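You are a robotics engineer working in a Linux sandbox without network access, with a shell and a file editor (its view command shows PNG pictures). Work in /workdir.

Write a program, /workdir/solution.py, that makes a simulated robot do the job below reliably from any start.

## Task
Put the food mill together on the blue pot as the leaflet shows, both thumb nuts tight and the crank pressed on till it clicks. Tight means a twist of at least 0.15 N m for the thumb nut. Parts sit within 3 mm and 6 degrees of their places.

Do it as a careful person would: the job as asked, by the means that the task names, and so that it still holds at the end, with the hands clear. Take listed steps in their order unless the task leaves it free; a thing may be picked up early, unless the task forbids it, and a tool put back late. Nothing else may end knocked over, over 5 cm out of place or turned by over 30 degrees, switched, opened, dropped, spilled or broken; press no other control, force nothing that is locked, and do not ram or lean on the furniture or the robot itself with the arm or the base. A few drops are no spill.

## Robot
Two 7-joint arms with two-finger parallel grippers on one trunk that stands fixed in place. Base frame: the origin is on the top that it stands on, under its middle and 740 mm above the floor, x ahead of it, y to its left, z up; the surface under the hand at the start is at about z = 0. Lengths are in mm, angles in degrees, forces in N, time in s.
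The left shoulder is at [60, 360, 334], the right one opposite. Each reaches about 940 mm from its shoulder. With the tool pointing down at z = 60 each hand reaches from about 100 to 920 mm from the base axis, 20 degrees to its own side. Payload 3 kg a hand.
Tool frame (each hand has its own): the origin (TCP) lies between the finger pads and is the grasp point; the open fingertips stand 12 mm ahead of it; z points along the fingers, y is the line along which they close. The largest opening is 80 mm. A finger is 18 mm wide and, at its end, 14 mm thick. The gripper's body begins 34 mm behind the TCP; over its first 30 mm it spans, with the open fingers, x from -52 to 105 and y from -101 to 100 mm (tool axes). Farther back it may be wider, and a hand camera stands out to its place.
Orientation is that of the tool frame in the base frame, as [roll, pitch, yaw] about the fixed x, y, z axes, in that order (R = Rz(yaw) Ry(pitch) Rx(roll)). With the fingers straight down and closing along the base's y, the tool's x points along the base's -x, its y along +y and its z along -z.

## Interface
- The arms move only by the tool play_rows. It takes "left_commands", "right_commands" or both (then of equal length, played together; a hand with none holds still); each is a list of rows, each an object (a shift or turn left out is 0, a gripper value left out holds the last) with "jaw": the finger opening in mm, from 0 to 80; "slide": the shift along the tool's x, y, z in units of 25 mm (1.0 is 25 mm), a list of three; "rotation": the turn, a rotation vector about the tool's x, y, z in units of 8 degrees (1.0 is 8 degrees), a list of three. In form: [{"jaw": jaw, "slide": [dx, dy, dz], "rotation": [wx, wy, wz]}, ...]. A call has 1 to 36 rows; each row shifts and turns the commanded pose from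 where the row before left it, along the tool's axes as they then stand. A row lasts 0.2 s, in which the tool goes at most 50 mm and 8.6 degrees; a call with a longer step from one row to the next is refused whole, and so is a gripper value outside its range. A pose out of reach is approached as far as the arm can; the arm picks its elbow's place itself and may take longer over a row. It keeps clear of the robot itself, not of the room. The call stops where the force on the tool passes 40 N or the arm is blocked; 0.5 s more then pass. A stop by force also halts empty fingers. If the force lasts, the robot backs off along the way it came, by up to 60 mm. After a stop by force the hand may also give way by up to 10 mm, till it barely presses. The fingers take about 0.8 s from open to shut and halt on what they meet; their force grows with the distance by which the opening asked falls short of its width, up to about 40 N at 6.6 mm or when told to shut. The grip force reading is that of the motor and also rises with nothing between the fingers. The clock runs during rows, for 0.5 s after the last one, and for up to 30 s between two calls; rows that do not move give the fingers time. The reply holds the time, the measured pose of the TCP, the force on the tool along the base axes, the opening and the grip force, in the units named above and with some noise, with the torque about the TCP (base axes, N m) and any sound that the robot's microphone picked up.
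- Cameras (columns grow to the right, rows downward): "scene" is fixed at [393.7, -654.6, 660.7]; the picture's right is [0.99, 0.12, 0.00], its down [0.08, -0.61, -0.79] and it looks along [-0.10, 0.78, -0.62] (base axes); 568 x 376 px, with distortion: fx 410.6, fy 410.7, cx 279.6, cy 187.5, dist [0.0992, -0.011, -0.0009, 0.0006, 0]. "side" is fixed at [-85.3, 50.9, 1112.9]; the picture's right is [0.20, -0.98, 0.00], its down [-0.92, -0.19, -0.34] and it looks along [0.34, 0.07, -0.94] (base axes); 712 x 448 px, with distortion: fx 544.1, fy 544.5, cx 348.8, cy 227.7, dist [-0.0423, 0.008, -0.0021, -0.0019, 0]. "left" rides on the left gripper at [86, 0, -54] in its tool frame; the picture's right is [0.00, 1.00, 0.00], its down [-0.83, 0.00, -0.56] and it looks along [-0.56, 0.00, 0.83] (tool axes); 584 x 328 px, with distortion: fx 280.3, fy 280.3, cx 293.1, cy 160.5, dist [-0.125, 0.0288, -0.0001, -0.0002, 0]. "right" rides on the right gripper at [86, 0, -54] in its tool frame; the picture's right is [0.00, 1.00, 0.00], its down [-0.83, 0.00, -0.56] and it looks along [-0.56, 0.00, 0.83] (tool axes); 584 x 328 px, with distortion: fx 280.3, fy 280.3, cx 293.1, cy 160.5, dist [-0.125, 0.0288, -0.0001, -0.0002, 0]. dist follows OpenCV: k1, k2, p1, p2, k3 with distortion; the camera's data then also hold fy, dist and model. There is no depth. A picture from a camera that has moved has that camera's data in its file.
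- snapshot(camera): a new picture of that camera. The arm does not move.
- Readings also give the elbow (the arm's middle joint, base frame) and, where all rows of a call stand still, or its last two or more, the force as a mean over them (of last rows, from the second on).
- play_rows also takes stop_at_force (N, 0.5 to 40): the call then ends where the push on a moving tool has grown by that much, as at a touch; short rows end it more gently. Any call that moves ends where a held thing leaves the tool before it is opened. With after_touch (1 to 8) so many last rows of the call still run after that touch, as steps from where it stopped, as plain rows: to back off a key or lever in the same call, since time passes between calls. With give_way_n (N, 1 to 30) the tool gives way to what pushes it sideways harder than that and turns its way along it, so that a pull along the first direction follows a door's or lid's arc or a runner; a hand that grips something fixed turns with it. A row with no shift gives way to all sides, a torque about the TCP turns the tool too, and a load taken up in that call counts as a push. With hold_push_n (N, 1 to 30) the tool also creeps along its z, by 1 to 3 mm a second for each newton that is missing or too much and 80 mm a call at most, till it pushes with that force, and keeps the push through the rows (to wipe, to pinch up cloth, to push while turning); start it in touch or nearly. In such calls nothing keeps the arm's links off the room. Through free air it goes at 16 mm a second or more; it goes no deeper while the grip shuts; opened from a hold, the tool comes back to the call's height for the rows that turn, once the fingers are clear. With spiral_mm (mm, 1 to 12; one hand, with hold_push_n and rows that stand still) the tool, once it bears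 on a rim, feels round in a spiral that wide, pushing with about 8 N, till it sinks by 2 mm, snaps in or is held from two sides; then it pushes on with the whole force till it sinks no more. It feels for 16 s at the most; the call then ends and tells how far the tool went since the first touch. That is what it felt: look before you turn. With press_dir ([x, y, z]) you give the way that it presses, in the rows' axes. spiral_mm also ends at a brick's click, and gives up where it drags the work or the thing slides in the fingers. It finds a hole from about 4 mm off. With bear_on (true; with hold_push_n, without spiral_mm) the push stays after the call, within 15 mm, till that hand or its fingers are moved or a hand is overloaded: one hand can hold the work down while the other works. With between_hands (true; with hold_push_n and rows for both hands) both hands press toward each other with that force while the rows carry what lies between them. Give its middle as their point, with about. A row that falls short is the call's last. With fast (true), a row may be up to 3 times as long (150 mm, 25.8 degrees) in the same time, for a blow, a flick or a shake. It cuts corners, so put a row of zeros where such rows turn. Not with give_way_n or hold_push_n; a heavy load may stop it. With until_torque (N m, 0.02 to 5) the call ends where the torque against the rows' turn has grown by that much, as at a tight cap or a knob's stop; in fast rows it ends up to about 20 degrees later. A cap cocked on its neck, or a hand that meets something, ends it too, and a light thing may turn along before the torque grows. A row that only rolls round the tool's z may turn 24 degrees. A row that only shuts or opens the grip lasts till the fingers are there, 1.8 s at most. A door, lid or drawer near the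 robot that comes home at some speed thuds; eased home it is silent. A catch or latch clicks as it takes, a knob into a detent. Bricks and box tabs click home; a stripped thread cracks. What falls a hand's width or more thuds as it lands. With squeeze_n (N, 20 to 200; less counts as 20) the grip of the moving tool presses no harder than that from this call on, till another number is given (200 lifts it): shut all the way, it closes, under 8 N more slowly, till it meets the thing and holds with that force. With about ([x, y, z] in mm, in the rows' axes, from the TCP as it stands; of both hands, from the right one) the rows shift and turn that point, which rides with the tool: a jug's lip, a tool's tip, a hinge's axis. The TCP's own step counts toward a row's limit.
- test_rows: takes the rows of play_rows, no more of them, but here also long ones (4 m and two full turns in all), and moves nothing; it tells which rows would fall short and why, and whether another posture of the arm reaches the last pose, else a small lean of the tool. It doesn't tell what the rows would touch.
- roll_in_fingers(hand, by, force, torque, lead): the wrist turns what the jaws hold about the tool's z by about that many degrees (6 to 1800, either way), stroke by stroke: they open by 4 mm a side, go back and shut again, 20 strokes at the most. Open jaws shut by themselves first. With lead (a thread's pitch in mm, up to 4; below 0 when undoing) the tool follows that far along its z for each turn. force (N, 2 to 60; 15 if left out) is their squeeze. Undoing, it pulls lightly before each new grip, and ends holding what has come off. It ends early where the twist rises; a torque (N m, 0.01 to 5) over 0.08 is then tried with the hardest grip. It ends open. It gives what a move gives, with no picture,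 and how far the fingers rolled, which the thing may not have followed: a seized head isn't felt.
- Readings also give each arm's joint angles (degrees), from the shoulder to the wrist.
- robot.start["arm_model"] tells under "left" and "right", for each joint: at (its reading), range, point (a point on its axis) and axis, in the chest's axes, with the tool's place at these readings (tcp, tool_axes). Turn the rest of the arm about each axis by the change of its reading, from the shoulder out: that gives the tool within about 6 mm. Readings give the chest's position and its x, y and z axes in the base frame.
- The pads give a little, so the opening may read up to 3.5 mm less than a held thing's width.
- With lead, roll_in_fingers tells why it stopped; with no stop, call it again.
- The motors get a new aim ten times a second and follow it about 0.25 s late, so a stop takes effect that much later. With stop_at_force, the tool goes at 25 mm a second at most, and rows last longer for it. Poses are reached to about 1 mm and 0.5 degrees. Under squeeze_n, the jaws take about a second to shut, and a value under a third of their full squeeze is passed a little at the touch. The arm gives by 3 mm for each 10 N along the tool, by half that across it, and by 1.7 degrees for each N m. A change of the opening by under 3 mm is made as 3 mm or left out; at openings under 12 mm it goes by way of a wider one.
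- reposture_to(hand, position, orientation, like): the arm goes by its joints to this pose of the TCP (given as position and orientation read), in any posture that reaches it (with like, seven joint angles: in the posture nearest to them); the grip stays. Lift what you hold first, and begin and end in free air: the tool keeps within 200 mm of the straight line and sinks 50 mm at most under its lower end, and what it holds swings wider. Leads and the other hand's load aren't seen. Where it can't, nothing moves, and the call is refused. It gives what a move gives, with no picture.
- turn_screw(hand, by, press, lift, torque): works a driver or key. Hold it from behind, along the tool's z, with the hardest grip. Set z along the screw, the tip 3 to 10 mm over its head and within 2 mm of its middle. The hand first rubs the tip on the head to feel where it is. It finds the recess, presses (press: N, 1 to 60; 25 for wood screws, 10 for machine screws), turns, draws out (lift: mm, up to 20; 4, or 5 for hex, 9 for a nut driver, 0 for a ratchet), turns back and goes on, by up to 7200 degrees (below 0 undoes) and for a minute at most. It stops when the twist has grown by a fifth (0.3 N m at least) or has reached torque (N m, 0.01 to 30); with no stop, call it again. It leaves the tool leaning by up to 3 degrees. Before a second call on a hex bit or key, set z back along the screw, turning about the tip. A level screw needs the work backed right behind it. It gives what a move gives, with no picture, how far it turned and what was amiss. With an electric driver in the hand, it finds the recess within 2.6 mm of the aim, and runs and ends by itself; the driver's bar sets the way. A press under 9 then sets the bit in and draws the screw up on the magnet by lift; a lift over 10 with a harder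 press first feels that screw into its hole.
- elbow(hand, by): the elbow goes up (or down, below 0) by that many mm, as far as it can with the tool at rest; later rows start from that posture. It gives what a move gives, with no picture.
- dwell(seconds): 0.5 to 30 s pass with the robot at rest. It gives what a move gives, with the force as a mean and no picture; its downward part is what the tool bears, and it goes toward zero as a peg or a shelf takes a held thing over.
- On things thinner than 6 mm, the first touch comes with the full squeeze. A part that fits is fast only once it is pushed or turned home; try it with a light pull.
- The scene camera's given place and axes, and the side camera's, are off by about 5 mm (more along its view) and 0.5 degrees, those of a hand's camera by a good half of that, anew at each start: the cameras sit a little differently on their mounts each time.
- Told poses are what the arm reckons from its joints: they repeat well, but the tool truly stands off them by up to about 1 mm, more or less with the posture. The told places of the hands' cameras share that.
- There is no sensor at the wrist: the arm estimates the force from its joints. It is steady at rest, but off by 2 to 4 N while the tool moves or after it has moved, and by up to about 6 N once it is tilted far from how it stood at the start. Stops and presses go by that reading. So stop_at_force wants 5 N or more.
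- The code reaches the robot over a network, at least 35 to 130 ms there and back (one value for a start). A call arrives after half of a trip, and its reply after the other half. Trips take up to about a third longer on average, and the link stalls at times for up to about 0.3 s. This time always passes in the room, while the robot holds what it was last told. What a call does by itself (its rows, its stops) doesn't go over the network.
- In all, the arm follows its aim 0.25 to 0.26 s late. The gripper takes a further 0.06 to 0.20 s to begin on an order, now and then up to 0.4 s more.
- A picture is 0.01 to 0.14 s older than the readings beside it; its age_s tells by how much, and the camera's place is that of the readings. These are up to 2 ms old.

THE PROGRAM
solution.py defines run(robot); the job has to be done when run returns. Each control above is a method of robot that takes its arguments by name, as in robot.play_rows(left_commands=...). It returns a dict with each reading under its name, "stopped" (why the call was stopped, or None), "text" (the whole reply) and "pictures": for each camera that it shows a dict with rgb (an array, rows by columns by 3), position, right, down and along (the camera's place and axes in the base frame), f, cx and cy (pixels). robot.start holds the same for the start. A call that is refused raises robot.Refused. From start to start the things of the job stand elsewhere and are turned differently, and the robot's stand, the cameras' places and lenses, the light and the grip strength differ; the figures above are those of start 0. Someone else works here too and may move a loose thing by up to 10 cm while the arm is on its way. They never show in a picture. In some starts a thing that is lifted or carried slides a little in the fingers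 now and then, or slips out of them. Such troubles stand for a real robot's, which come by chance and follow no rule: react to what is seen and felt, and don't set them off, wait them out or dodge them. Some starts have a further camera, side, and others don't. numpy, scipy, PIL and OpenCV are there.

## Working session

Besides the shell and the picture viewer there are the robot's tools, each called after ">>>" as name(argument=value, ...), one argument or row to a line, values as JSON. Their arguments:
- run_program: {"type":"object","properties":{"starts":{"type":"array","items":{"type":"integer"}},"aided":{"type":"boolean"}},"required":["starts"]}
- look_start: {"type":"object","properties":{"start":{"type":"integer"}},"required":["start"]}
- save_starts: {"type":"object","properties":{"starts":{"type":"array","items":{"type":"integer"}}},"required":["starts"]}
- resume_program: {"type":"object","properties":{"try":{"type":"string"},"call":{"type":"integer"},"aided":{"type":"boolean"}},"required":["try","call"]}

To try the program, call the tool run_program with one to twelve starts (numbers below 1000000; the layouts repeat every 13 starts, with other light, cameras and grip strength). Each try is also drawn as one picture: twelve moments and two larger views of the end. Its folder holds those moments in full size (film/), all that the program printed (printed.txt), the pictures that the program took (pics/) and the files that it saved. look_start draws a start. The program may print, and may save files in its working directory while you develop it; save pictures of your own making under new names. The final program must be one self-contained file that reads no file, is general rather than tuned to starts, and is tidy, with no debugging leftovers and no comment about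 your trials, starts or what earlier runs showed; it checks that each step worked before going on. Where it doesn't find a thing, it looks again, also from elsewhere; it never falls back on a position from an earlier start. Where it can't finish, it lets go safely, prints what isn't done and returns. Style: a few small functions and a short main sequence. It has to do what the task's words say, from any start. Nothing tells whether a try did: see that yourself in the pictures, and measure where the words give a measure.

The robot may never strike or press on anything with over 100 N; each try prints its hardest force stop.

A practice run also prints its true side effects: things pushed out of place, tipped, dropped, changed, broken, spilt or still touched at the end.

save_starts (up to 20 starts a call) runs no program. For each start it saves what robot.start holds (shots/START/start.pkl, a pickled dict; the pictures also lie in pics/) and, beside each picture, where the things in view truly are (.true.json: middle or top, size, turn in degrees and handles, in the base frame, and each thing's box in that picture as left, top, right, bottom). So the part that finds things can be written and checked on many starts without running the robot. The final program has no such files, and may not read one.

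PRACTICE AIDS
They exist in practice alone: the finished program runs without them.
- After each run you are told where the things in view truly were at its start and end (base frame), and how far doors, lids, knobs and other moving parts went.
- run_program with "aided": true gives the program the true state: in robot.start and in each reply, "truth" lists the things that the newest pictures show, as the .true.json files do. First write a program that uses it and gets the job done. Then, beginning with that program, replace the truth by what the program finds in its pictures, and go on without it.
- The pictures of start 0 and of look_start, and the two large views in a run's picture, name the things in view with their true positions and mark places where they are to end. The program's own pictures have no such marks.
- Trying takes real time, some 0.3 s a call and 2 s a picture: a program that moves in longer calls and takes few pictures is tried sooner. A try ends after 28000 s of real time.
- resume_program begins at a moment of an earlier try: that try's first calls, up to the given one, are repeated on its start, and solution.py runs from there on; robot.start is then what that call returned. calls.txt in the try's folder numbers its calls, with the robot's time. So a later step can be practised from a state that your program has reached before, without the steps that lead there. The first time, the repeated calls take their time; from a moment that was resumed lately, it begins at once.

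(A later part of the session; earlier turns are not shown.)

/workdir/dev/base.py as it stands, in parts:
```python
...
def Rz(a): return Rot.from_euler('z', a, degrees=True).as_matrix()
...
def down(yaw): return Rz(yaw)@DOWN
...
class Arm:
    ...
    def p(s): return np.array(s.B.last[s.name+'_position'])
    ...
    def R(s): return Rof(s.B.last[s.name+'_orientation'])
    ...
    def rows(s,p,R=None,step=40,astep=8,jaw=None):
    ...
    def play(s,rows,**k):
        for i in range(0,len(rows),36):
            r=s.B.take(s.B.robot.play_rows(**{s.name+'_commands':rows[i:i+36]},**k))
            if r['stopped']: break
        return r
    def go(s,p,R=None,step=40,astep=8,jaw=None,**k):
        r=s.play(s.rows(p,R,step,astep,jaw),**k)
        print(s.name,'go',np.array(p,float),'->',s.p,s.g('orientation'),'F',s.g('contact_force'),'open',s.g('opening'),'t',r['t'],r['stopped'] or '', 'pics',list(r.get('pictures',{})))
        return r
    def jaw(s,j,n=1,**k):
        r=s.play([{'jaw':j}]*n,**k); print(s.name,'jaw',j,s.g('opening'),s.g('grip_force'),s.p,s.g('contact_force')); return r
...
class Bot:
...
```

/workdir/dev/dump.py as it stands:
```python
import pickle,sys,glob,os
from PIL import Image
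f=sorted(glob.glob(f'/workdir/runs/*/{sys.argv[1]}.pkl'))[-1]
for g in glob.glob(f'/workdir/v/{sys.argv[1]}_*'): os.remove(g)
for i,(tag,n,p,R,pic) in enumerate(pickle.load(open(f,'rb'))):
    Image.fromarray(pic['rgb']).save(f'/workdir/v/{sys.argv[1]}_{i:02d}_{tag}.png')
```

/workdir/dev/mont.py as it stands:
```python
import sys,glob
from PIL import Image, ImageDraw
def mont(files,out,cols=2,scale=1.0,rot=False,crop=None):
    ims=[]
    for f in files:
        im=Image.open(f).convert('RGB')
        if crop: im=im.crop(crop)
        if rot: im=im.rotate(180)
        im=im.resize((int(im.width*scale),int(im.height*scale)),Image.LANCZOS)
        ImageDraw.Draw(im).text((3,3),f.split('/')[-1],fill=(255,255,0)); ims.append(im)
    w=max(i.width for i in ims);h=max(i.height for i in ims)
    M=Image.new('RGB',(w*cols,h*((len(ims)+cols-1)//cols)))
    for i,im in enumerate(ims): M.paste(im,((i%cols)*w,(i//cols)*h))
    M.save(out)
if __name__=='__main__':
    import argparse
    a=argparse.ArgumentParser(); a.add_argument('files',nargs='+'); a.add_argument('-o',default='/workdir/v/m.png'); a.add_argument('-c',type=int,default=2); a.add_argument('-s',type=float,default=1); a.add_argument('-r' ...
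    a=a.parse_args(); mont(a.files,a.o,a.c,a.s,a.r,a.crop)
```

```bash
cd /workdir
cat > dev/e5.py <<'E'
def run(robot):
    B=Bot(robot); L,R=B.L,B.R
    log=[]
    def T(*n):
        r=robot.snapshot(camera='scene'); t=[t for t in r['truth'] if t['name'] in n]; print('  TRUE',[(x['name'],x['centre'],x['yaw'],x['tilt'],x['foot_top_z']) for x in t]); return t
    def snap(A,tag): log.append((tag,A.name,A.p,A.R,A.snap()))
    def extra(r): print('  >>',[l for l in r['text'].split('\n') if not l.startswith(('left','right','chest','t:'))], r.get('left_mean force'), r.get('right_mean force'))
    def fine(A,p,Rg):
        for i in range(3):
            if np.linalg.norm(A.p-p)<.5: break
            A.play(A.rows(p,Rg))
    def pick(A,g,Rg,jaw,**k):
        g=np.array(g,float); A.go([*g[:2],220],Rg,jaw=jaw); A.go(g+[0,0,25],Rg); fine(A,g+[0,0,25],Rg); A.go(g,Rg,step=8); fine(A,g,Rg); A.jaw(0,**k); A.go([*g[:2],220],Rg,step=25)
    def over(A,g,Rg):
        g=np.array(g,float); A.go([*g[:2],A.p[2]],Rg); A.go(g,Rg,step=20); fine(A,g,Rg)
    C=np.array([405,168,0.]); py=-77
    L.go([400,450,300],down(0))
    pick(R,[158,-6.6,26],down(60),35); snap(R,'disc')
    over(R,C+[0,0,140],down(60)); snap(R,'disc')
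    r=R.go(C+[0,0,90],down(60),step=4,stop_at_force=6); T('sieve disc','mill bowl')
    R.go(R.p+[0,0,2]); R.jaw(30); R.go(C+[0,0,220]); T('sieve disc','mill bowl'); snap(R,'disc')
    R.go([450,-450,350],down(0))
    ax=np.array([244,-284,0])+Rz(62)@(Rz(-38)@[418.03-422,0,0])
    L.go([450,100,300],down(-60))
    pick(L,ax+[0,0,82],down(-60),35); snap(L,'paddle'); T('mill paddle')
    over(L,C+[0,0,175],down(-30)); snap(L,'paddle'); T('mill paddle')
    r=L.go(C+[0,0,135],down(-30),step=2,stop_at_force=6); T('mill paddle','sieve disc'); snap(L,'paddle')
    L.jaw(30); L.go(C+[0,0,220]); T('mill paddle'); snap(L,'paddle')
    L.go([400,450,300],down(0))
    pick(R,[298.5,-46.3,15],down(40),35); snap(R,'spacer')
    over(R,C+[0,0,190],down(40)); snap(R,'spacer')
    r=R.go(C+[0,0,140],down(40),step=3,stop_at_force=6); snap(R,'spacer')
    R.jaw(30); R.go(C+[0,0,220]); T('spacer sleeve','mill paddle'); snap(R,'spacer')
    pick(R,[415.8,-89,27],down(100.5),45); snap(R,'bar'); T('cross bar')
    over(R,C+[0,0,185],down(103)); snap(R,'bar'); T('cross bar')
    r=R.go(C+[0,0,135],down(103),step=3,stop_at_force=6); snap(R,'bar'); T('cross bar')
    R.jaw(45); R.go(C+[0,0,220]); T('cross bar','mill paddle'); snap(R,'bar')
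    pick(R,[493.8,-4.3,15],down(40),45); snap(R,'nut')
    S=C+Rz(py)@[98,0,0]
    over(R,S+[0,0,176],down(13)); snap(R,'nut')
    r=R.go(S+[0,0,155],down(13),step=2,stop_at_force=6); snap(R,'nut'); T('thumb nut')
    pickle.dump(log,open('e5.pkl','wb'))
E
cat dev/base.py dev/e5.py > solution.py
```

```text
(no output)
```

>>> resume_program(
  try="006_start1",
  call=35,
  aided=true,
)

```text
start 1: the program ran to its end; ended at 172 s after 115 calls; force stops 3, the hardest at 40 N; side effects: mill nut1 is still touched; picture: runs/007_start1/film.png
truly, at the start (base frame, mm): enamel pot middle [405.0, 168.0, 45.0], turned -77.0 degrees; mill bowl middle [305.0, 513.0, 48.0], turned 21.0 degrees; sieve disc middle [158.0, -7.0, 10.0], turned -74.0 degrees; mill paddle middle [244.0, -284.0, 52.0], turned 62.0 degrees; spacer sleeve middle [299.0, -46.0, 8.0], turned -23.0 degrees; cross bar middle [416.0, -89.0, 18.0], turned -79.0 degrees; thumb nut middle [202.0, 157.0, 8.0], turned -1.0 degrees; thumb nut middle [494.0, -4.0, 8.0], turned 20.0 degrees; mill crank middle [304.0, -183.0, 10.0], turned 0.0 degrees; leaflet middle [689.0, 239.0, 133.0], turned -83.0 degrees; bar rest middle [416.0, -89.0, 7.0], turned -79.0 degrees
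truly, at the end (base frame, mm): enamel pot middle [404.0, 172.0, 45.0], turned -78.0 degrees; mill bowl middle [411.0, 182.0, 112.0], turned -86.0 degrees; sieve disc middle [422.0, 195.0, 82.0], turned -86.0 degrees; mill paddle middle [244.0, -284.0, 52.0], turned 62.0 degrees; spacer sleeve middle [409.0, 163.0, 63.0], turned -10.0 degrees; cross bar middle [399.0, 168.0, 138.0], turned -86.0 degrees; thumb nut middle [202.0, 157.0, 8.0], turned -1.0 degrees; thumb nut middle [426.0, 72.0, 148.0], turned -22.0 degrees; mill crank middle [304.0, -183.0, 10.0], turned 0.0 degrees; bar rest middle [416.0, -89.0, 7.0], turned -79.0 degrees; leaflet middle [689.0, 239.0, 133.0], turned -83.0 degrees
8 -89.   27. ] -> [415.9 -89.3  26.6] [179.9, -0.2, -79.5] F [0.2, 0.2, 0.1] open 45.1 t 130.1  pics []
right jaw 0 23.7 41.4 [415.9 -89.   27.3] [0.3, 1.0, 3.0]
right go [415.8 -89.  220. ] -> [415.4 -89.  219.4] [-180.0, 0.0, -79.5] F [0.8, 0.2, -1.7] open 23.7 t 136.6  pics []
  TRUE [('cross bar', [415.0, -89.0, 210.0], -79.0, 0, [206.0, 214.0])]
right go [405.  168.  219.4] -> [405.6 166.5 220.3] [180.0, -0.1, -77.2] F [0.0, 0.1, -1.6] open 23.7 t 139.6  pics []
right go [405. 168. 185.] -> [404.8 168.3 184.5] [179.8, 0.3, -76.7] F [0.3, 0.1, -2.1] open 23.7 t 140.6  pics []
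  TRUE [('cross bar', [405.0, 168.0, 173.0], -77.0, 0, [169.0, 178.0])]
right go [405. 168. 135.] -> [405.5 167.8 151.4] [-179.7, 0.2, -77.2] F [0.8, 0.1, 0.1] open 23.7 t 147.3 stopped in row 14 (right hand): the force on the tool changed by as much as was asked; the commanded pose now lies on the row's line, as far along as the tool got pics []
  TRUE [('cross bar', [405.0, 168.0, 139.0], -77.0, 0, [135.0, 143.0])]
right jaw 45 44.5 0.0 [405.6 167.8 151.4] [1.0, 0.2, -0.5]
right go [405. 168. 220.] -> [404.7 168.8 219.9] [180.0, -0.1, -77.2] F [0.5, 0.2, -1.4] open 44.5 t 149.7  pics []
  TRUE [('mill paddle', [244.0, -284.0, 52.0], 62.0, 0, [0.0, 105.0]), ('cross bar', [405.0, 168.0, 139.0], -77.0, 0, [135.0, 143.0])]
right go [493.8  -4.3 220. ] -> [494.2  -4.8 220. ] [179.9, 0.2, -139.8] F [0.5, 0.7, -1.3] open 44.5 t 152.2  pics []
right go [493.8  -4.3  40. ] -> [495.6  -3.8 109.6] [179.6, -0.1, -140.0] F [-0.1, 0.3, -1.2] open 44.5 t 153.7 stopped in row 5 (right hand): the force on the tool passed its limit at 40 N (the readings are from after the stop); the commanded pose is now the measured one pics []
right go [493.8  -4.3  15. ] -> [493.1  -4.1  15.4] [-179.4, 0.0, -140.2] F [0.3, 0.1, -0.1] open 44.5 t 157.9  pics []
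right jaw 0 25.0 41.2 [494.3  -4.1  15.5] [0.4, 0.3, 0.0]
right go [493.8  -4.3 220. ] -> [493.5  -5.8 219.6] [-180.0, 0.0, -140.1] F [0.1, 0.0, 0.5] open 24.3 t 164.2  pics []
right go [427.   72.5 219.6] -> [427.2  72.1 219.4] [179.9, 0.1, -166.7] F [0.2, 0.6, -0.1] open 24.3 t 165.7  pics []
right go [427.   72.5 176. ] -> [427.4  72.8 176.5] [179.8, 0.2, -167.1] F [0.1, 0.9, 0.5] open 24.3 t 166.9  pics []
right go [427.   72.5 155. ] -> [426.8  72.2 155.1] [179.8, 0.1, -167.1] F [0.4, 0.3, -0.4] open 24.3 t 171.4  pics []
  TRUE [('thumb nut', [202.0, 157.0, 8.0], -1.0, 0, [0.0, 16.0]), ('thumb nut', [426.0, 72.0, 148.0], -22.0, 0, [139.0, 156.0])]
```

```bash
cd /workdir; d=$(ls -d runs/* | tail -1); echo $d; grep 'TRUE\|stopped\|jaw' $d/printed.txt | cut -c1-200 | head -60; tail -1 $d/calls.txt
```

```text
runs/007_start1
right jaw 0 16.6 41.4 [158.2  -6.6  26.1] [-0.5, 0.2, 0.3]
right go [405. 168.  90.] -> [404.9 167.7 101.3] [-180.0, 0.0, -119.9] F [-0.6, 0.2, -0.3] open 16.6 t 59.1 stopped in row 12 (right hand): the force on the tool passed its limit at 40 N (the readings
  TRUE [('mill bowl', [406.0, 168.0, 108.0], -77.0, 0, [60.0, 155.0]), ('sieve disc', [404.0, 168.0, 85.0], -74.0, 0, [75.0, 95.0])]
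right jaw 30 29.8 0.1 [404.7 167.6 102.9] [-0.4, 0.7, -0.3]
  TRUE [('mill bowl', [406.0, 168.0, 108.0], -77.0, 0, [60.0, 155.0]), ('sieve disc', [405.0, 168.0, 73.0], -74.0, 0, [63.0, 82.0])]
left jaw 0 0.0 32.2 [ 240.7 -286.1  117. ] [-0.9, -2.1, -0.2]
  TRUE [('mill paddle', [244.0, -284.0, 52.0], 62.0, 0, [0.0, 105.0])]
  TRUE [('mill paddle', [244.0, -284.0, 52.0], 62.0, 0, [0.0, 105.0])]
  TRUE [('sieve disc', [405.0, 168.0, 73.0], -74.0, 0, [63.0, 82.0]), ('mill paddle', [244.0, -284.0, 52.0], 62.0, 0, [0.0, 105.0])]
left jaw 30 30.1 0.0 [405.  168.3 135.7] [-2.4, -1.5, 2.4]
  TRUE [('mill paddle', [244.0, -284.0, 52.0], 62.0, 0, [0.0, 105.0])]
right jaw 0 17.0 41.0 [298.6 -45.9  15.4] [0.3, 0.3, -0.7]
right jaw 30 30.1 0.2 [404.9 168.5 140.4] [-0.1, 1.3, -0.5]
  TRUE [('mill paddle', [244.0, -284.0, 52.0], 62.0, 0, [0.0, 105.0]), ('spacer sleeve', [404.0, 168.0, 90.0], -46.0, 0, [82.0, 99.0])]
right jaw 0 23.7 41.4 [415.9 -89.   27.3] [0.3, 1.0, 3.0]
  TRUE [('cross bar', [415.0, -89.0, 210.0], -79.0, 0, [206.0, 214.0])]
  TRUE [('cross bar', [405.0, 168.0, 173.0], -77.0, 0, [169.0, 178.0])]
right go [405. 168. 135.] -> [405.5 167.8 151.4] [-179.7, 0.2, -77.2] F [0.8, 0.1, 0.1] open 23.7 t 147.3 stopped in row 14 (right hand): the force on the tool changed by as much as was asked; the com
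  TRUE [('cross bar', [405.0, 168.0, 139.0], -77.0, 0, [135.0, 143.0])]
right jaw 45 44.5 0.0 [405.6 167.8 151.4] [1.0, 0.2, -0.5]
  TRUE [('mill paddle', [244.0, -284.0, 52.0], 62.0, 0, [0.0, 105.0]), ('cross bar', [405.0, 168.0, 139.0], -77.0, 0, [135.0, 143.0])]
right go [493.8  -4.3  40. ] -> [495.6  -3.8 109.6] [179.6, -0.1, -140.0] F [-0.1, 0.3, -1.2] open 44.5 t 153.7 stopped in row 5 (right hand): the force on the tool passed its limit at 40 N (the readi
right jaw 0 25.0 41.2 [494.3  -4.1  15.5] [0.4, 0.3, 0.0]
  TRUE [('thumb nut', [202.0, 157.0, 8.0], -1.0, 0, [0.0, 16.0]), ('thumb nut', [426.0, 72.0, 148.0], -22.0, 0, [139.0, 156.0])]
150 171.6 s snapshot
```

```bash
cd /workdir; d=$(ls -d runs/* | tail -1); grep 'left go' $d/printed.txt | cut -c1-160 | sed -n 2,6p; ls $d/film; python3 dev/dump.py e5;  python3 dev/mont.py v/e5_0[127]* v/e5_1[1256]* $d/film/11* -c 3 -s 1
```

```text
left go [450. 100. 300.] -> [450.1 101.3 299.2] [-179.9, 0.0, 120.1] F [-1.3, -0.1, 0.9] open 45.1 t 69.7  pics []
left go [ 240.4 -285.6  220. ] -> [ 240.6 -286.2  220.8] [180.0, -0.1, 120.1] F [-2.2, -1.0, -0.3] open 34.9 t 73.9  pics []
left go [ 240.4 -285.6  107. ] -> [ 240.1 -286.3  118.3] [-180.0, -0.1, 120.0] F [-0.5, -1.5, 0.7] open 34.9 t 75.1  pics []
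left go [ 240.4 -285.6   82. ] -> [ 240.7 -286.1  117.1] [-179.9, -0.1, 120.1] F [-1.1, -2.1, -0.2] open 34.9 t 79.1  pics []
left go [ 240.4 -285.6  220. ] -> [ 239.7 -285.6  220.4] [179.8, 0.3, 119.7] F [-2.4, -1.5, -0.5] open 0.0 t 84.3  pics []
00_0s.png
01_18s.png
02_36s.png
03_54s.png
04_63s.png
05_81s.png
06_92s.png
07_105s.png
08_125s.png
09_144s.png
10_158s.png
11_172s.png
```

View /workdir/v/m.png

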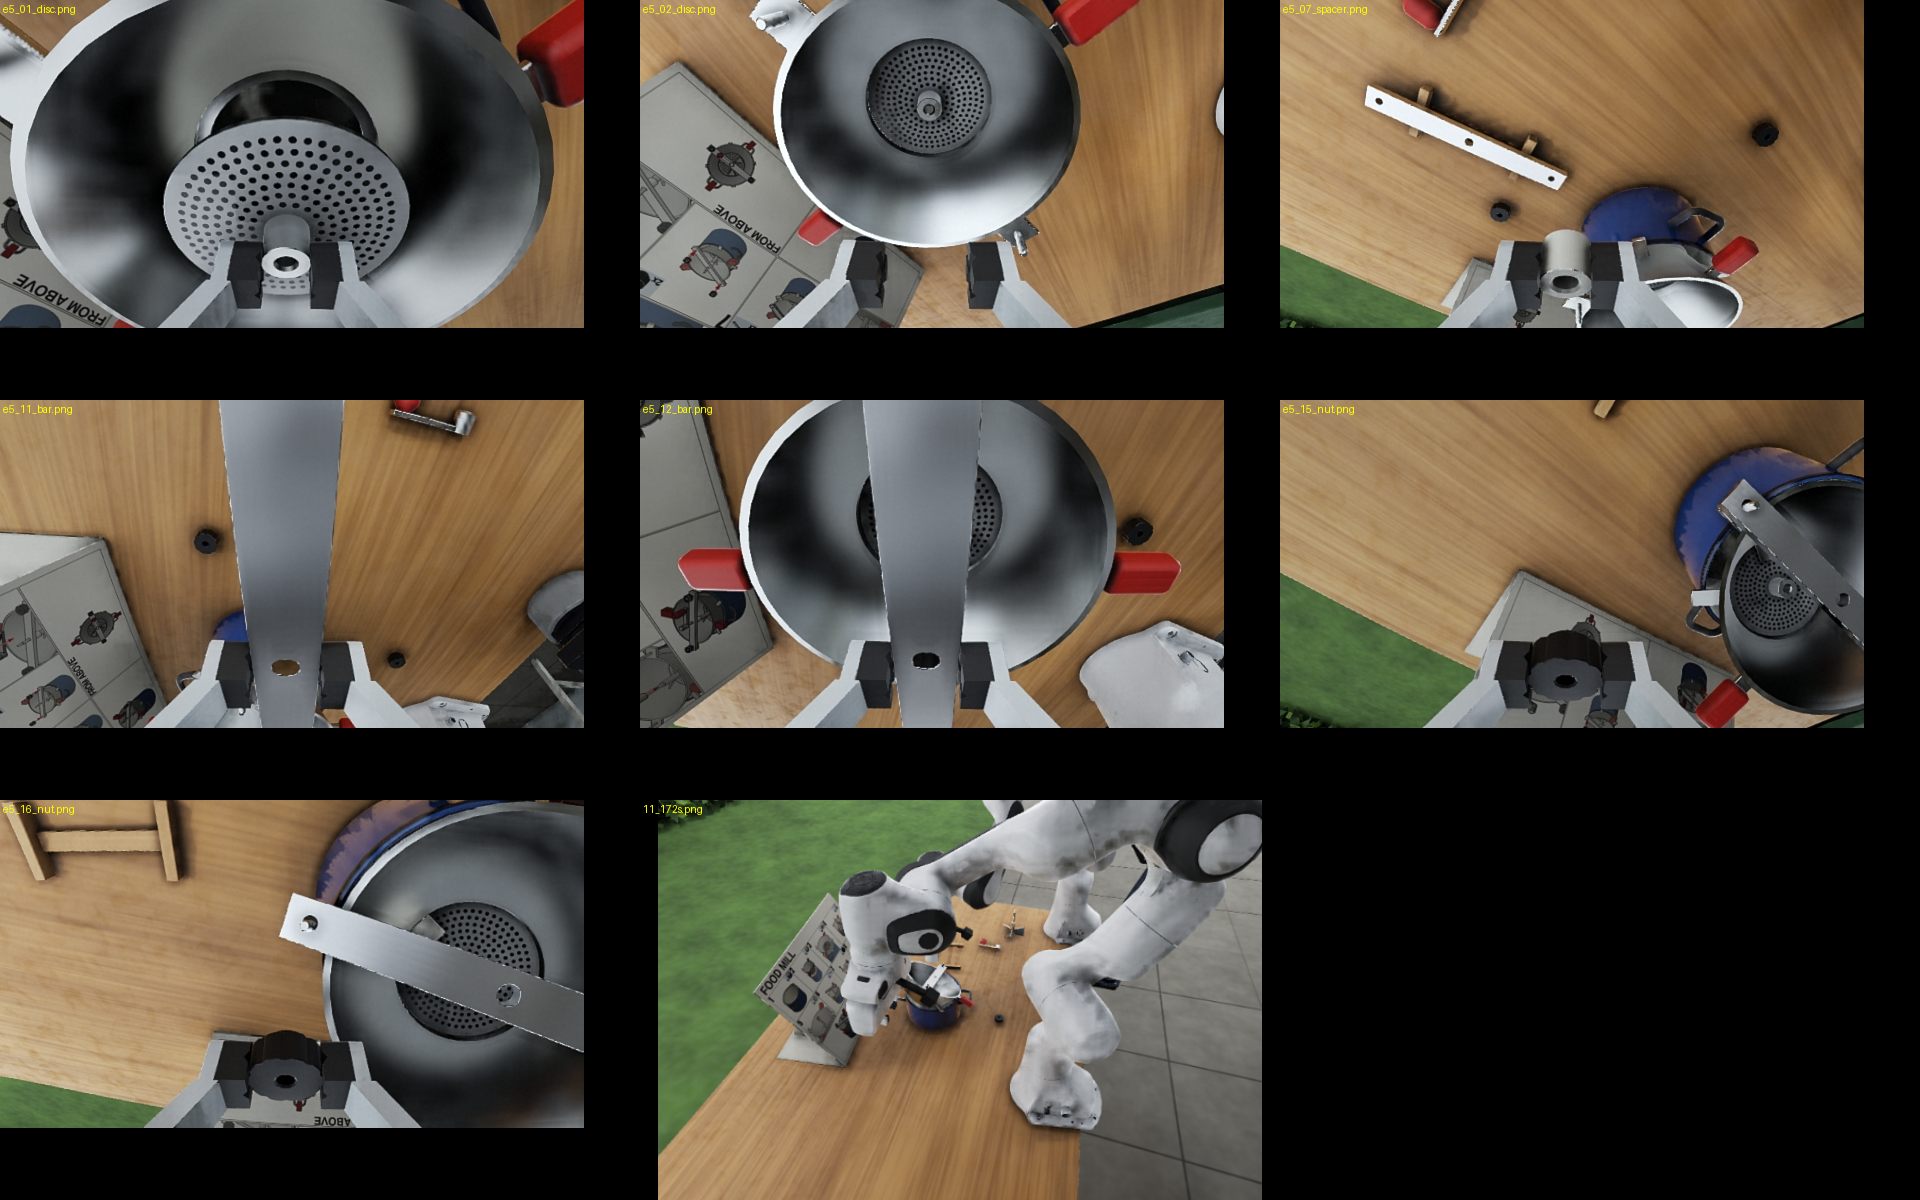

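```bash
cd /workdir
cat > dev/h.py <<'E'
class H:
    def __init__(s,robot):
        s.robot=robot; s.B=Bot(robot); s.log=[]
    def T(s,*n):
        r=s.robot.snapshot(camera='scene'); t=[t for t in r['truth'] if t['name'] in n]; print('  TRUE',[(x['name'],x['centre'],x['yaw'],x['tilt'],x['foot_top_z']) for x in t]); return t
    def snap(s,A,tag): s.log.append((tag,A.name,A.p,A.R,A.snap()))
    def extra(s,r): print('  >>',[l for l in r['text'].split('\n') if not l.startswith(('left','right','chest','t:'))], r.get('left_mean force'), r.get('right_mean force'), [k for k in r if k not in s.robot.start])
    def fine(s,A,p,Rg):
        for i in range(3):
            if np.linalg.norm(A.p-p)<.5: break
            A.play(A.rows(p,Rg))
    def pick(s,A,g,Rg,jaw,**k):
        g=np.array(g,float); A.go([*g[:2],230],Rg,jaw=jaw); A.go(g+[0,0,25],Rg); s.fine(A,g+[0,0,25],Rg); A.go(g,Rg,step=8); s.fine(A,g,Rg); A.jaw(0,**k); A.go([*g[:2],230],Rg,step=25)
    def over(s,A,g,Rg):
        g=np.array(g,float); A.go([*g[:2],A.p[2]],Rg); A.go(g,Rg,step=20); s.fine(A,g,Rg)
    def test(s,A,poses):
        p0,R0=A.p,A.R; rows=[]
        for p,Rv in poses:
            p=np.array(p,float); rows.append({'slide':(R0.T@(p-p0)/25).tolist(),'rotation':(Rot.from_matrix(R0.T@Rv).as_rotvec(degrees=True)/8).tolist()}); p0,R0=p,Rv
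        return s.robot.test_rows(**{A.name+'_commands':rows})['text']
E
cat > dev/e6.py <<'E'
def run(robot):
    h=H(robot); B=h.B; L,R=B.L,B.R; T,snap,pick,over=h.T,h.snap,h.pick,h.over
    C=np.array([405.5,168,0.]); py=-77
    ax=np.array([244,-284,0])+Rz(62)@(Rz(-38)@[418.03-422,0,0])
    R.go([450,-300,260],down(0))
    ok=None
    for yaw in (-90,-45,45,90,135,179,0):
        t=h.test(R,[([400,-300,260],down(yaw)),([*ax[:2],230],down(yaw)),([*ax[:2],82],down(yaw))]); print('TEST R',yaw,t)
        if 'every' in t and ok is None: ok=yaw
    if ok is None: return
    R.go([400,-300,260],down(ok))
    pick(R,ax+[0,0,82],down(ok),35); snap(R,'paddle'); T('mill paddle'); print(R.g('joint angles'))
    R.go([400,-200,230])
    over(R,C+[0,0,175],down(60)); snap(R,'paddle'); T('mill paddle'); print(R.g('joint angles'))
    r=R.go(C+[0,0,140],down(60),step=2,stop_at_force=6); T('mill paddle','sieve disc'); snap(R,'paddle')
    R.jaw(30); R.go(C+[0,0,220]); T('mill paddle'); snap(R,'paddle')
    pick(R,[298.5,-46.3,15],down(40),35)
    over(R,C+[0,0,190],down(40)); snap(R,'spacer')
    r=R.go(C+[0,0,144],down(40),step=3,stop_at_force=6); snap(R,'spacer')
    R.jaw(30); R.go(C+[0,0,220]); T('spacer sleeve','mill paddle'); snap(R,'spacer')
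    pick(R,[415.8,-89,27],down(100.5),45)
    over(R,C+[0,0,185],down(103)); T('cross bar')
    r=R.go(C+[0,0,140],down(103),step=3,stop_at_force=6); T('cross bar')
    R.jaw(45); R.go(C+[0,0,220]); T('cross bar','mill paddle'); snap(R,'bar')
    pick(R,[493.8,-4.3,15],down(110),45)
    S=C+Rz(py)@[98,0,0]
    over(R,S+[0,0,176],down(13)); snap(R,'nut')
    r=R.go(S+[0,0,155],down(13),step=2,stop_at_force=6); snap(R,'nut'); T('thumb nut')
    pickle.dump(h.log,open('e6.pkl','wb'))
E
cat dev/base.py dev/h.py dev/e6.py > solution.py; sed -n 50,62p runs/007*/calls.txt | tr '\n' ';'; grep -n 'jaw 30' runs/007*/printed.txt | head -1; grep -A2 'jaw 30' runs/007*/printed.txt | head -3
```

```text
50 59.1 s play_rows;51 59.2 s snapshot;52 60.0 s play_rows;53 61.2 s play_rows;54 62.4 s play_rows;55 62.5 s snapshot;56 62.6 s snapshot;57 66.5 s play_rows;58 69.7 s play_rows;59 73.9 s play_rows;60 75.1 s play_rows;61 76.7 s play_rows;62 77.5 s play_rows;12:right jaw 30 29.8 0.1 [404.7 167.6 102.9] [-0.4, 0.7, -0.3]
right jaw 30 29.8 0.1 [404.7 167.6 102.9] [-0.4, 0.7, -0.3]
right go [405. 168. 220.] -> [404.2 168.1 220.2] [179.9, 0.0, -119.8] F [0.5, 1.5, 0.1] open 29.8 t 62.4  pics []
  TRUE [('mill bowl', [406.0, 168.0, 108.0], -77.0, 0, [60.0, 155.0]), ('sieve disc', [405.0, 168.0, 73.0], -74.0, 0, [63.0, 82.0])]
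```

>>> resume_program(
  try="007_start1",
  call=54,
  aided=true,
)

```text
start 1: the program ran to its end; ended at 66 s after 8 calls; force stops 1, the hardest at 40 N; side effects: none; picture: runs/008_start1/film.png
truly, at the start (base frame, mm): enamel pot middle [405.0, 168.0, 45.0], turned -77.0 degrees; mill bowl middle [305.0, 513.0, 48.0], turned 21.0 degrees; sieve disc middle [158.0, -7.0, 10.0], turned -74.0 degrees; mill paddle middle [244.0, -284.0, 52.0], turned 62.0 degrees; spacer sleeve middle [299.0, -46.0, 8.0], turned -23.0 degrees; cross bar middle [416.0, -89.0, 18.0], turned -79.0 degrees; thumb nut middle [202.0, 157.0, 8.0], turned -1.0 degrees; thumb nut middle [494.0, -4.0, 8.0], turned 20.0 degrees; mill crank middle [304.0, -183.0, 10.0], turned 0.0 degrees; leaflet middle [689.0, 239.0, 133.0], turned -83.0 degrees; bar rest middle [416.0, -89.0, 7.0], turned -79.0 degrees
truly, at the end (base frame, mm): enamel pot middle [405.0, 168.0, 45.0], turned -77.0 degrees; mill bowl middle [406.0, 168.0, 108.0], turned -77.0 degrees; sieve disc middle [405.0, 168.0, 73.0], turned -74.0 degrees; mill paddle middle [244.0, -284.0, 52.0], turned 62.0 degrees; spacer sleeve middle [299.0, -46.0, 8.0], turned -23.0 degrees; cross bar middle [416.0, -89.0, 18.0], turned -79.0 degrees; thumb nut middle [202.0, 157.0, 8.0], turned -1.0 degrees; thumb nut middle [494.0, -4.0, 8.0], turned 20.0 degrees; mill crank middle [304.0, -183.0, 10.0], turned 0.0 degrees; bar rest middle [416.0, -89.0, 7.0], turned -79.0 degrees; leaflet middle [689.0, 239.0, 133.0], turned -83.0 degrees
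right go [ 450. -300.  260.] -> [ 448.3 -300.4  261.5] [179.7, 0.4, 179.7] F [-0.7, 0.7, -0.5] open 29.8 t 65.4  pics []
TEST R -90 right hand would fall short: row 2, 3 (row 2: joint 2, 4 at its end (1 is at the shoulder); short by 33.0 mm and 0.0 degrees; no clear posture reaches the last pose from here; it does with the tool turned by [0.0, 15.0, 0.0] degrees about the base axes)
TEST R -45 right hand would fall short: row 2, 3 (row 2: joint 2, 4 at its end (1 is at the shoulder); short by 33.0 mm and 0.0 degrees; no clear posture reaches the last pose from here; it does with the tool turned by [-11.0, 11.0, 0.0] degrees about the base axes)
TEST R 45 right hand would fall short: row 2, 3 (row 2: joint 2, 4 at its end (1 is at the shoulder); short by 33.0 mm and 0.0 degrees; no clear posture reaches the last pose from here; it does with the tool turned by [-15.0, 0.0, 0.0] degrees about the base axes)
TEST R 90 right hand would fall short: row 2, 3 (row 2: joint 2, 4 at its end (1 is at the shoulder); short by 32.0 mm and 0.0 degrees; no clear posture reaches the last pose from here; it does with the tool turned by [-15.0, 0.0, 0.0] degrees about the base axes)
TEST R 135 right hand would fall short: row 2, 3 (row 2: the arm would meet the robot's body; short by 40.0 mm and 0.0 degrees; no clear posture reaches the last pose from here; it does with the tool turned by [-15.0, 0.0, 0.0] degrees about the base axes)
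TEST R 179 right hand would fall short: row 2, 3 (row 2: joint 2, 4 at its end (1 is at the shoulder); short by 32.0 mm and 0.0 degrees; another posture of the arm reaches the last pose)
TEST R 0 right hand would fall short: row 2, 3 (row 2: joint 2, 4 at its end (1 is at the shoulder); short by 33.0 mm and 0.0 degrees; no clear posture reaches the last pose from here; it does with the tool turned by [-15.0, 0.0, 0.0] degrees about the base axes)
```

```bash
cd /workdir; d=$(ls -d runs/* | tail -1); echo $d; grep 'TEST\|^\[' $d/printed.txt | cut -c1-250; grep 'TRUE\|stopped\|jaw' $d/printed.txt | cut -c1-160 | head -12; tail -1 $d/calls.txt
```

```text
runs/008_start1
TEST R -90 right hand would fall short: row 2, 3 (row 2: joint 2, 4 at its end (1 is at the shoulder); short by 33.0 mm and 0.0 degrees; no clear posture reaches the last pose from here; it does with the tool turned by [0.0, 15.0, 0.0] degrees about 
TEST R -45 right hand would fall short: row 2, 3 (row 2: joint 2, 4 at its end (1 is at the shoulder); short by 33.0 mm and 0.0 degrees; no clear posture reaches the last pose from here; it does with the tool turned by [-11.0, 11.0, 0.0] degrees abou
TEST R 45 right hand would fall short: row 2, 3 (row 2: joint 2, 4 at its end (1 is at the shoulder); short by 33.0 mm and 0.0 degrees; no clear posture reaches the last pose from here; it does with the tool turned by [-15.0, 0.0, 0.0] degrees about 
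TEST R 90 right hand would fall short: row 2, 3 (row 2: joint 2, 4 at its end (1 is at the shoulder); short by 32.0 mm and 0.0 degrees; no clear posture reaches the last pose from here; it does with the tool turned by [-15.0, 0.0, 0.0] degrees about 
TEST R 135 right hand would fall short: row 2, 3 (row 2: the arm would meet the robot's body; short by 40.0 mm and 0.0 degrees; no clear posture reaches the last pose from here; it does with the tool turned by [-15.0, 0.0, 0.0] degrees about the base
TEST R 179 right hand would fall short: row 2, 3 (row 2: joint 2, 4 at its end (1 is at the shoulder); short by 32.0 mm and 0.0 degrees; another posture of the arm reaches the last pose)
TEST R 0 right hand would fall short: row 2, 3 (row 2: joint 2, 4 at its end (1 is at the shoulder); short by 33.0 mm and 0.0 degrees; no clear posture reaches the last pose from here; it does with the tool turned by [-15.0, 0.0, 0.0] degrees about t
62 66.2 s test_rows
```

```bash
cd /workdir; python3 - <<'E'
s=open('dev/e6.py').read()
a=s.index("    R.go([450,-300,260]"); b=s.index("    pick(R,[298.5")
s=s[:a]+'''    R.go([500,-400,350],down(0)); R.go([300,-750,400],down(-60)); print(R.g('joint angles'))
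    L.go([450,100,300],down(-60)); print(L.g('joint angles'))
    for yaw in (-158,-120,-90,-30,22):
        print('TEST',yaw,h.test(L,[([*ax[:2],230],down(yaw)),([*ax[:2],82],down(yaw))])[:150])
    pick(L,ax+[0,0,82],down(-158),35); snap(L,'paddle'); T('mill paddle'); print(L.g('joint angles'))
    L.go([*ax[:2],260])
    over(L,C+[0,0,175],down(-30)); snap(L,'paddle'); T('mill paddle'); print(L.g('joint angles'))
    r=L.go(C+[0,0,140],down(-30),step=2,stop_at_force=6); T('mill paddle','sieve disc'); snap(L,'paddle')
    L.jaw(30); L.go(C+[0,0,220]); T('mill paddle'); snap(L,'paddle')
    L.go([400,450,350],down(0)); R.go([500,-400,350],down(0))
'''+s[b:]
open('dev/e6.py','w').write(s)
E
cat dev/base.py dev/h.py dev/e6.py > solution.py
```

```text
(no output)
```

>>> resume_program(
  try="007_start1",
  call=54,
  aided=true,
)

```text
start 1: the program ran to its end; ended at 177 s after 93 calls; force stops 0; side effects: mill nut1 is still touched; picture: runs/009_start1/film.png
truly, at the start (base frame, mm): enamel pot middle [405.0, 168.0, 45.0], turned -77.0 degrees; mill bowl middle [305.0, 513.0, 48.0], turned 21.0 degrees; sieve disc middle [158.0, -7.0, 10.0], turned -74.0 degrees; mill paddle middle [244.0, -284.0, 52.0], turned 62.0 degrees; spacer sleeve middle [299.0, -46.0, 8.0], turned -23.0 degrees; cross bar middle [416.0, -89.0, 18.0], turned -79.0 degrees; thumb nut middle [202.0, 157.0, 8.0], turned -1.0 degrees; thumb nut middle [494.0, -4.0, 8.0], turned 20.0 degrees; mill crank middle [304.0, -183.0, 10.0], turned 0.0 degrees; leaflet middle [689.0, 239.0, 133.0], turned -83.0 degrees; bar rest middle [416.0, -89.0, 7.0], turned -79.0 degrees
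truly, at the end (base frame, mm): enamel pot middle [405.0, 168.0, 45.0], turned -77.0 degrees; mill bowl middle [405.0, 168.0, 108.0], turned -77.0 degrees; sieve disc middle [404.0, 168.0, 73.0], turned -74.0 degrees; mill paddle middle [401.0, 170.0, 120.0], turned -171.0 degrees; spacer sleeve middle [403.0, 167.0, 126.0], turned -28.0 degrees; cross bar middle [404.0, 168.0, 139.0], turned -77.0 degrees; thumb nut middle [202.0, 157.0, 8.0], turned -1.0 degrees; thumb nut middle [427.0, 72.0, 157.0], turned -58.0 degrees; mill crank middle [304.0, -183.0, 10.0], turned 0.0 degrees; bar rest middle [416.0, -89.0, 7.0], turned -79.0 degrees; leaflet middle [689.0, 239.0, 133.0], turned -83.0 degrees
0.1] open 44.8 t 136.4  pics []
right go [415.8 -89.   27. ] -> [415.8 -90.1  27. ] [179.8, 0.0, -79.1] F [0.4, 0.8, -0.7] open 44.8 t 139.4  pics []
right jaw 0 23.7 41.3 [416.2 -88.9  26.8] [-0.5, 1.1, -0.2]
right go [415.8 -89.  230. ] -> [416.2 -89.2 230.3] [179.8, 0.1, -79.6] F [0.2, 0.3, -1.9] open 23.7 t 146.2  pics []
right go [405.5 168.  230.3] -> [404.7 168.3 229.3] [-179.9, -0.1, -77.0] F [1.0, -0.1, -1.4] open 23.7 t 148.2  pics []
right go [405.5 168.  185. ] -> [405.2 168.  185.1] [-179.9, -0.1, -77.0] F [0.2, 1.0, -1.6] open 23.7 t 149.4  pics []
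  TRUE [('cross bar', [405.0, 168.0, 173.0], -77.0, 0, [169.0, 178.0])]
right go [405.5 168.  140. ] -> [405.  168.4 150.2] [-179.9, 0.0, -77.0] F [1.0, -0.3, -0.6] open 23.7 t 153.1 stopped in row 15 (right hand): the force on the tool changed by as much as was asked; the commanded pose now lies on the row's line, as far along as the tool got pics []
  TRUE [('cross bar', [405.0, 169.0, 139.0], -77.0, 0, [135.0, 143.0])]
right jaw 45 44.5 0.1 [405.  168.4 150.2] [1.1, -0.1, -0.7]
right go [405.5 168.  220. ] -> [406.1 167.7 220.3] [179.7, 0.1, -76.9] F [0.3, 0.7, -0.3] open 44.5 t 155.5  pics []
  TRUE [('mill paddle', [402.0, 170.0, 120.0], -171.0, 0, [67.0, 172.0]), ('cross bar', [405.0, 169.0, 139.0], -77.0, 0, [135.0, 143.0])]
right go [493.8  -4.3 230. ] -> [494.4  -4.5 229.8] [-179.8, -0.1, -70.1] F [0.1, 1.6, -0.9] open 44.5 t 157.5  pics []
right go [493.8  -4.3  40. ] -> [493.4  -4.6  40. ] [179.8, 0.2, -69.6] F [0.3, -0.2, -0.7] open 44.5 t 159.1  pics []
right go [493.8  -4.3  15. ] -> [493.4  -3.4  15.2] [-179.6, 0.2, -70.1] F [0.5, -0.5, -1.5] open 44.5 t 161.3  pics []
right jaw 0 25.0 40.5 [493.5  -4.4  16.3] [-0.6, 0.1, -0.6]
right go [493.8  -4.3 230. ] -> [493.9  -4.  228.9] [179.9, -0.2, -70.1] F [0.2, 0.1, -1.7] open 24.0 t 167.5  pics []
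right go [427.5  72.5 228.9] -> [427.9  72.8 229.4] [179.9, -0.1, -166.6] F [0.8, 0.2, -0.2] open 24.0 t 170.8  pics []
right go [427.5  72.5 176. ] -> [427.9  72.  175.4] [-180.0, -0.1, -167.2] F [0.8, 1.2, 0.2] open 24.0 t 172.0  pics []
right go [427.5  72.5 155. ] -> [427.4  72.1 165.5] [-179.9, -0.1, -166.6] F [0.1, 0.3, -0.3] open 24.0 t 176.7 stopped in row 8 (right hand): the force on the tool changed by as much as was asked; the commanded pose now lies on the row's line, as far along as the tool got pics []
  TRUE [('thumb nut', [202.0, 157.0, 8.0], -1.0, 0, [0.0, 16.0]), ('thumb nut', [427.0, 72.0, 157.0], -58.0, 0, [149.0, 165.0])]
```

```bash
cd /workdir; d=$(ls -d runs/* | tail -1); echo $d; grep 'TEST\|^\[' $d/printed.txt | cut -c1-250; grep 'TRUE\|stopped\|jaw' $d/printed.txt | cut -c1-160 | head -12; tail -1 $d/calls.txt
```

```text
runs/009_start1
[-30.3, -20.3, -25.1, 127.8, -8.9, 70.7, 8.8]
[-27.4, -21.5, 58.3, 135.2, 21.3, 58.6, -42.6]
TEST -158 every row is in reach
TEST -120 every row is in reach
TEST -90 left hand would fall short: row 1, 2 (row 1: the arm would meet the other arm; short by 49.0 mm and 3.0 degrees; no clear posture reaches the last pos
TEST -30 every row is in reach
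TEST 22 left hand would fall short: row 1, 2 (row 1: the arm would meet the other arm; short by 36.0 mm and 7.0 degrees; no clear posture reaches the last pos
[27.9, 43.0, 58.8, 94.4, -39.7, 65.9, -61.0]
[-29.8, -19.0, 63.2, 155.3, 28.9, 37.0, -21.8]
left jaw 0 8.0 40.8 [ 240.6 -285.9   81.9] [-2.0, -1.3, 1.0]
  TRUE [('mill paddle', [244.0, -285.0, 201.0], 62.0, 0, [149.0, 254.0])]
  TRUE [('mill paddle', [402.0, 170.0, 145.0], -171.0, 0, [93.0, 197.0])]
left go [405.5 168.  140. ] -> [405.1 167.9 149.8] [179.7, -0.3, 150.0] F [-1.1, -0.9, 3.2] open 8.0 t 99.7 stopped in row 15 (left hand): the force on the tool
  TRUE [('sieve disc', [404.0, 168.0, 73.0], -74.0, 0, [63.0, 82.0]), ('mill paddle', [402.0, 170.0, 120.0], -171.0, 1, [67.0, 172.0])]
left jaw 30 30.1 0.0 [405.  167.9 149.8] [-1.1, -1.1, 2.8]
  TRUE [('mill paddle', [402.0, 170.0, 120.0], -171.0, 0, [67.0, 172.0])]
right jaw 0 17.0 40.3 [298.  -46.1  14.6] [0.3, 0.1, 0.0]
right jaw 30 29.8 0.1 [405.2 168.  143.5] [-0.7, 1.0, -0.2]
  TRUE [('mill paddle', [402.0, 170.0, 120.0], -171.0, 0, [67.0, 172.0]), ('spacer sleeve', [404.0, 168.0, 126.0], -28.0, 0, [118.0, 134.0])]
right jaw 0 23.7 41.3 [416.2 -88.9  26.8] [-0.5, 1.1, -0.2]
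  TRUE [('cross bar', [405.0, 168.0, 173.0], -77.0, 0, [169.0, 178.0])]
147 176.9 s snapshot
```

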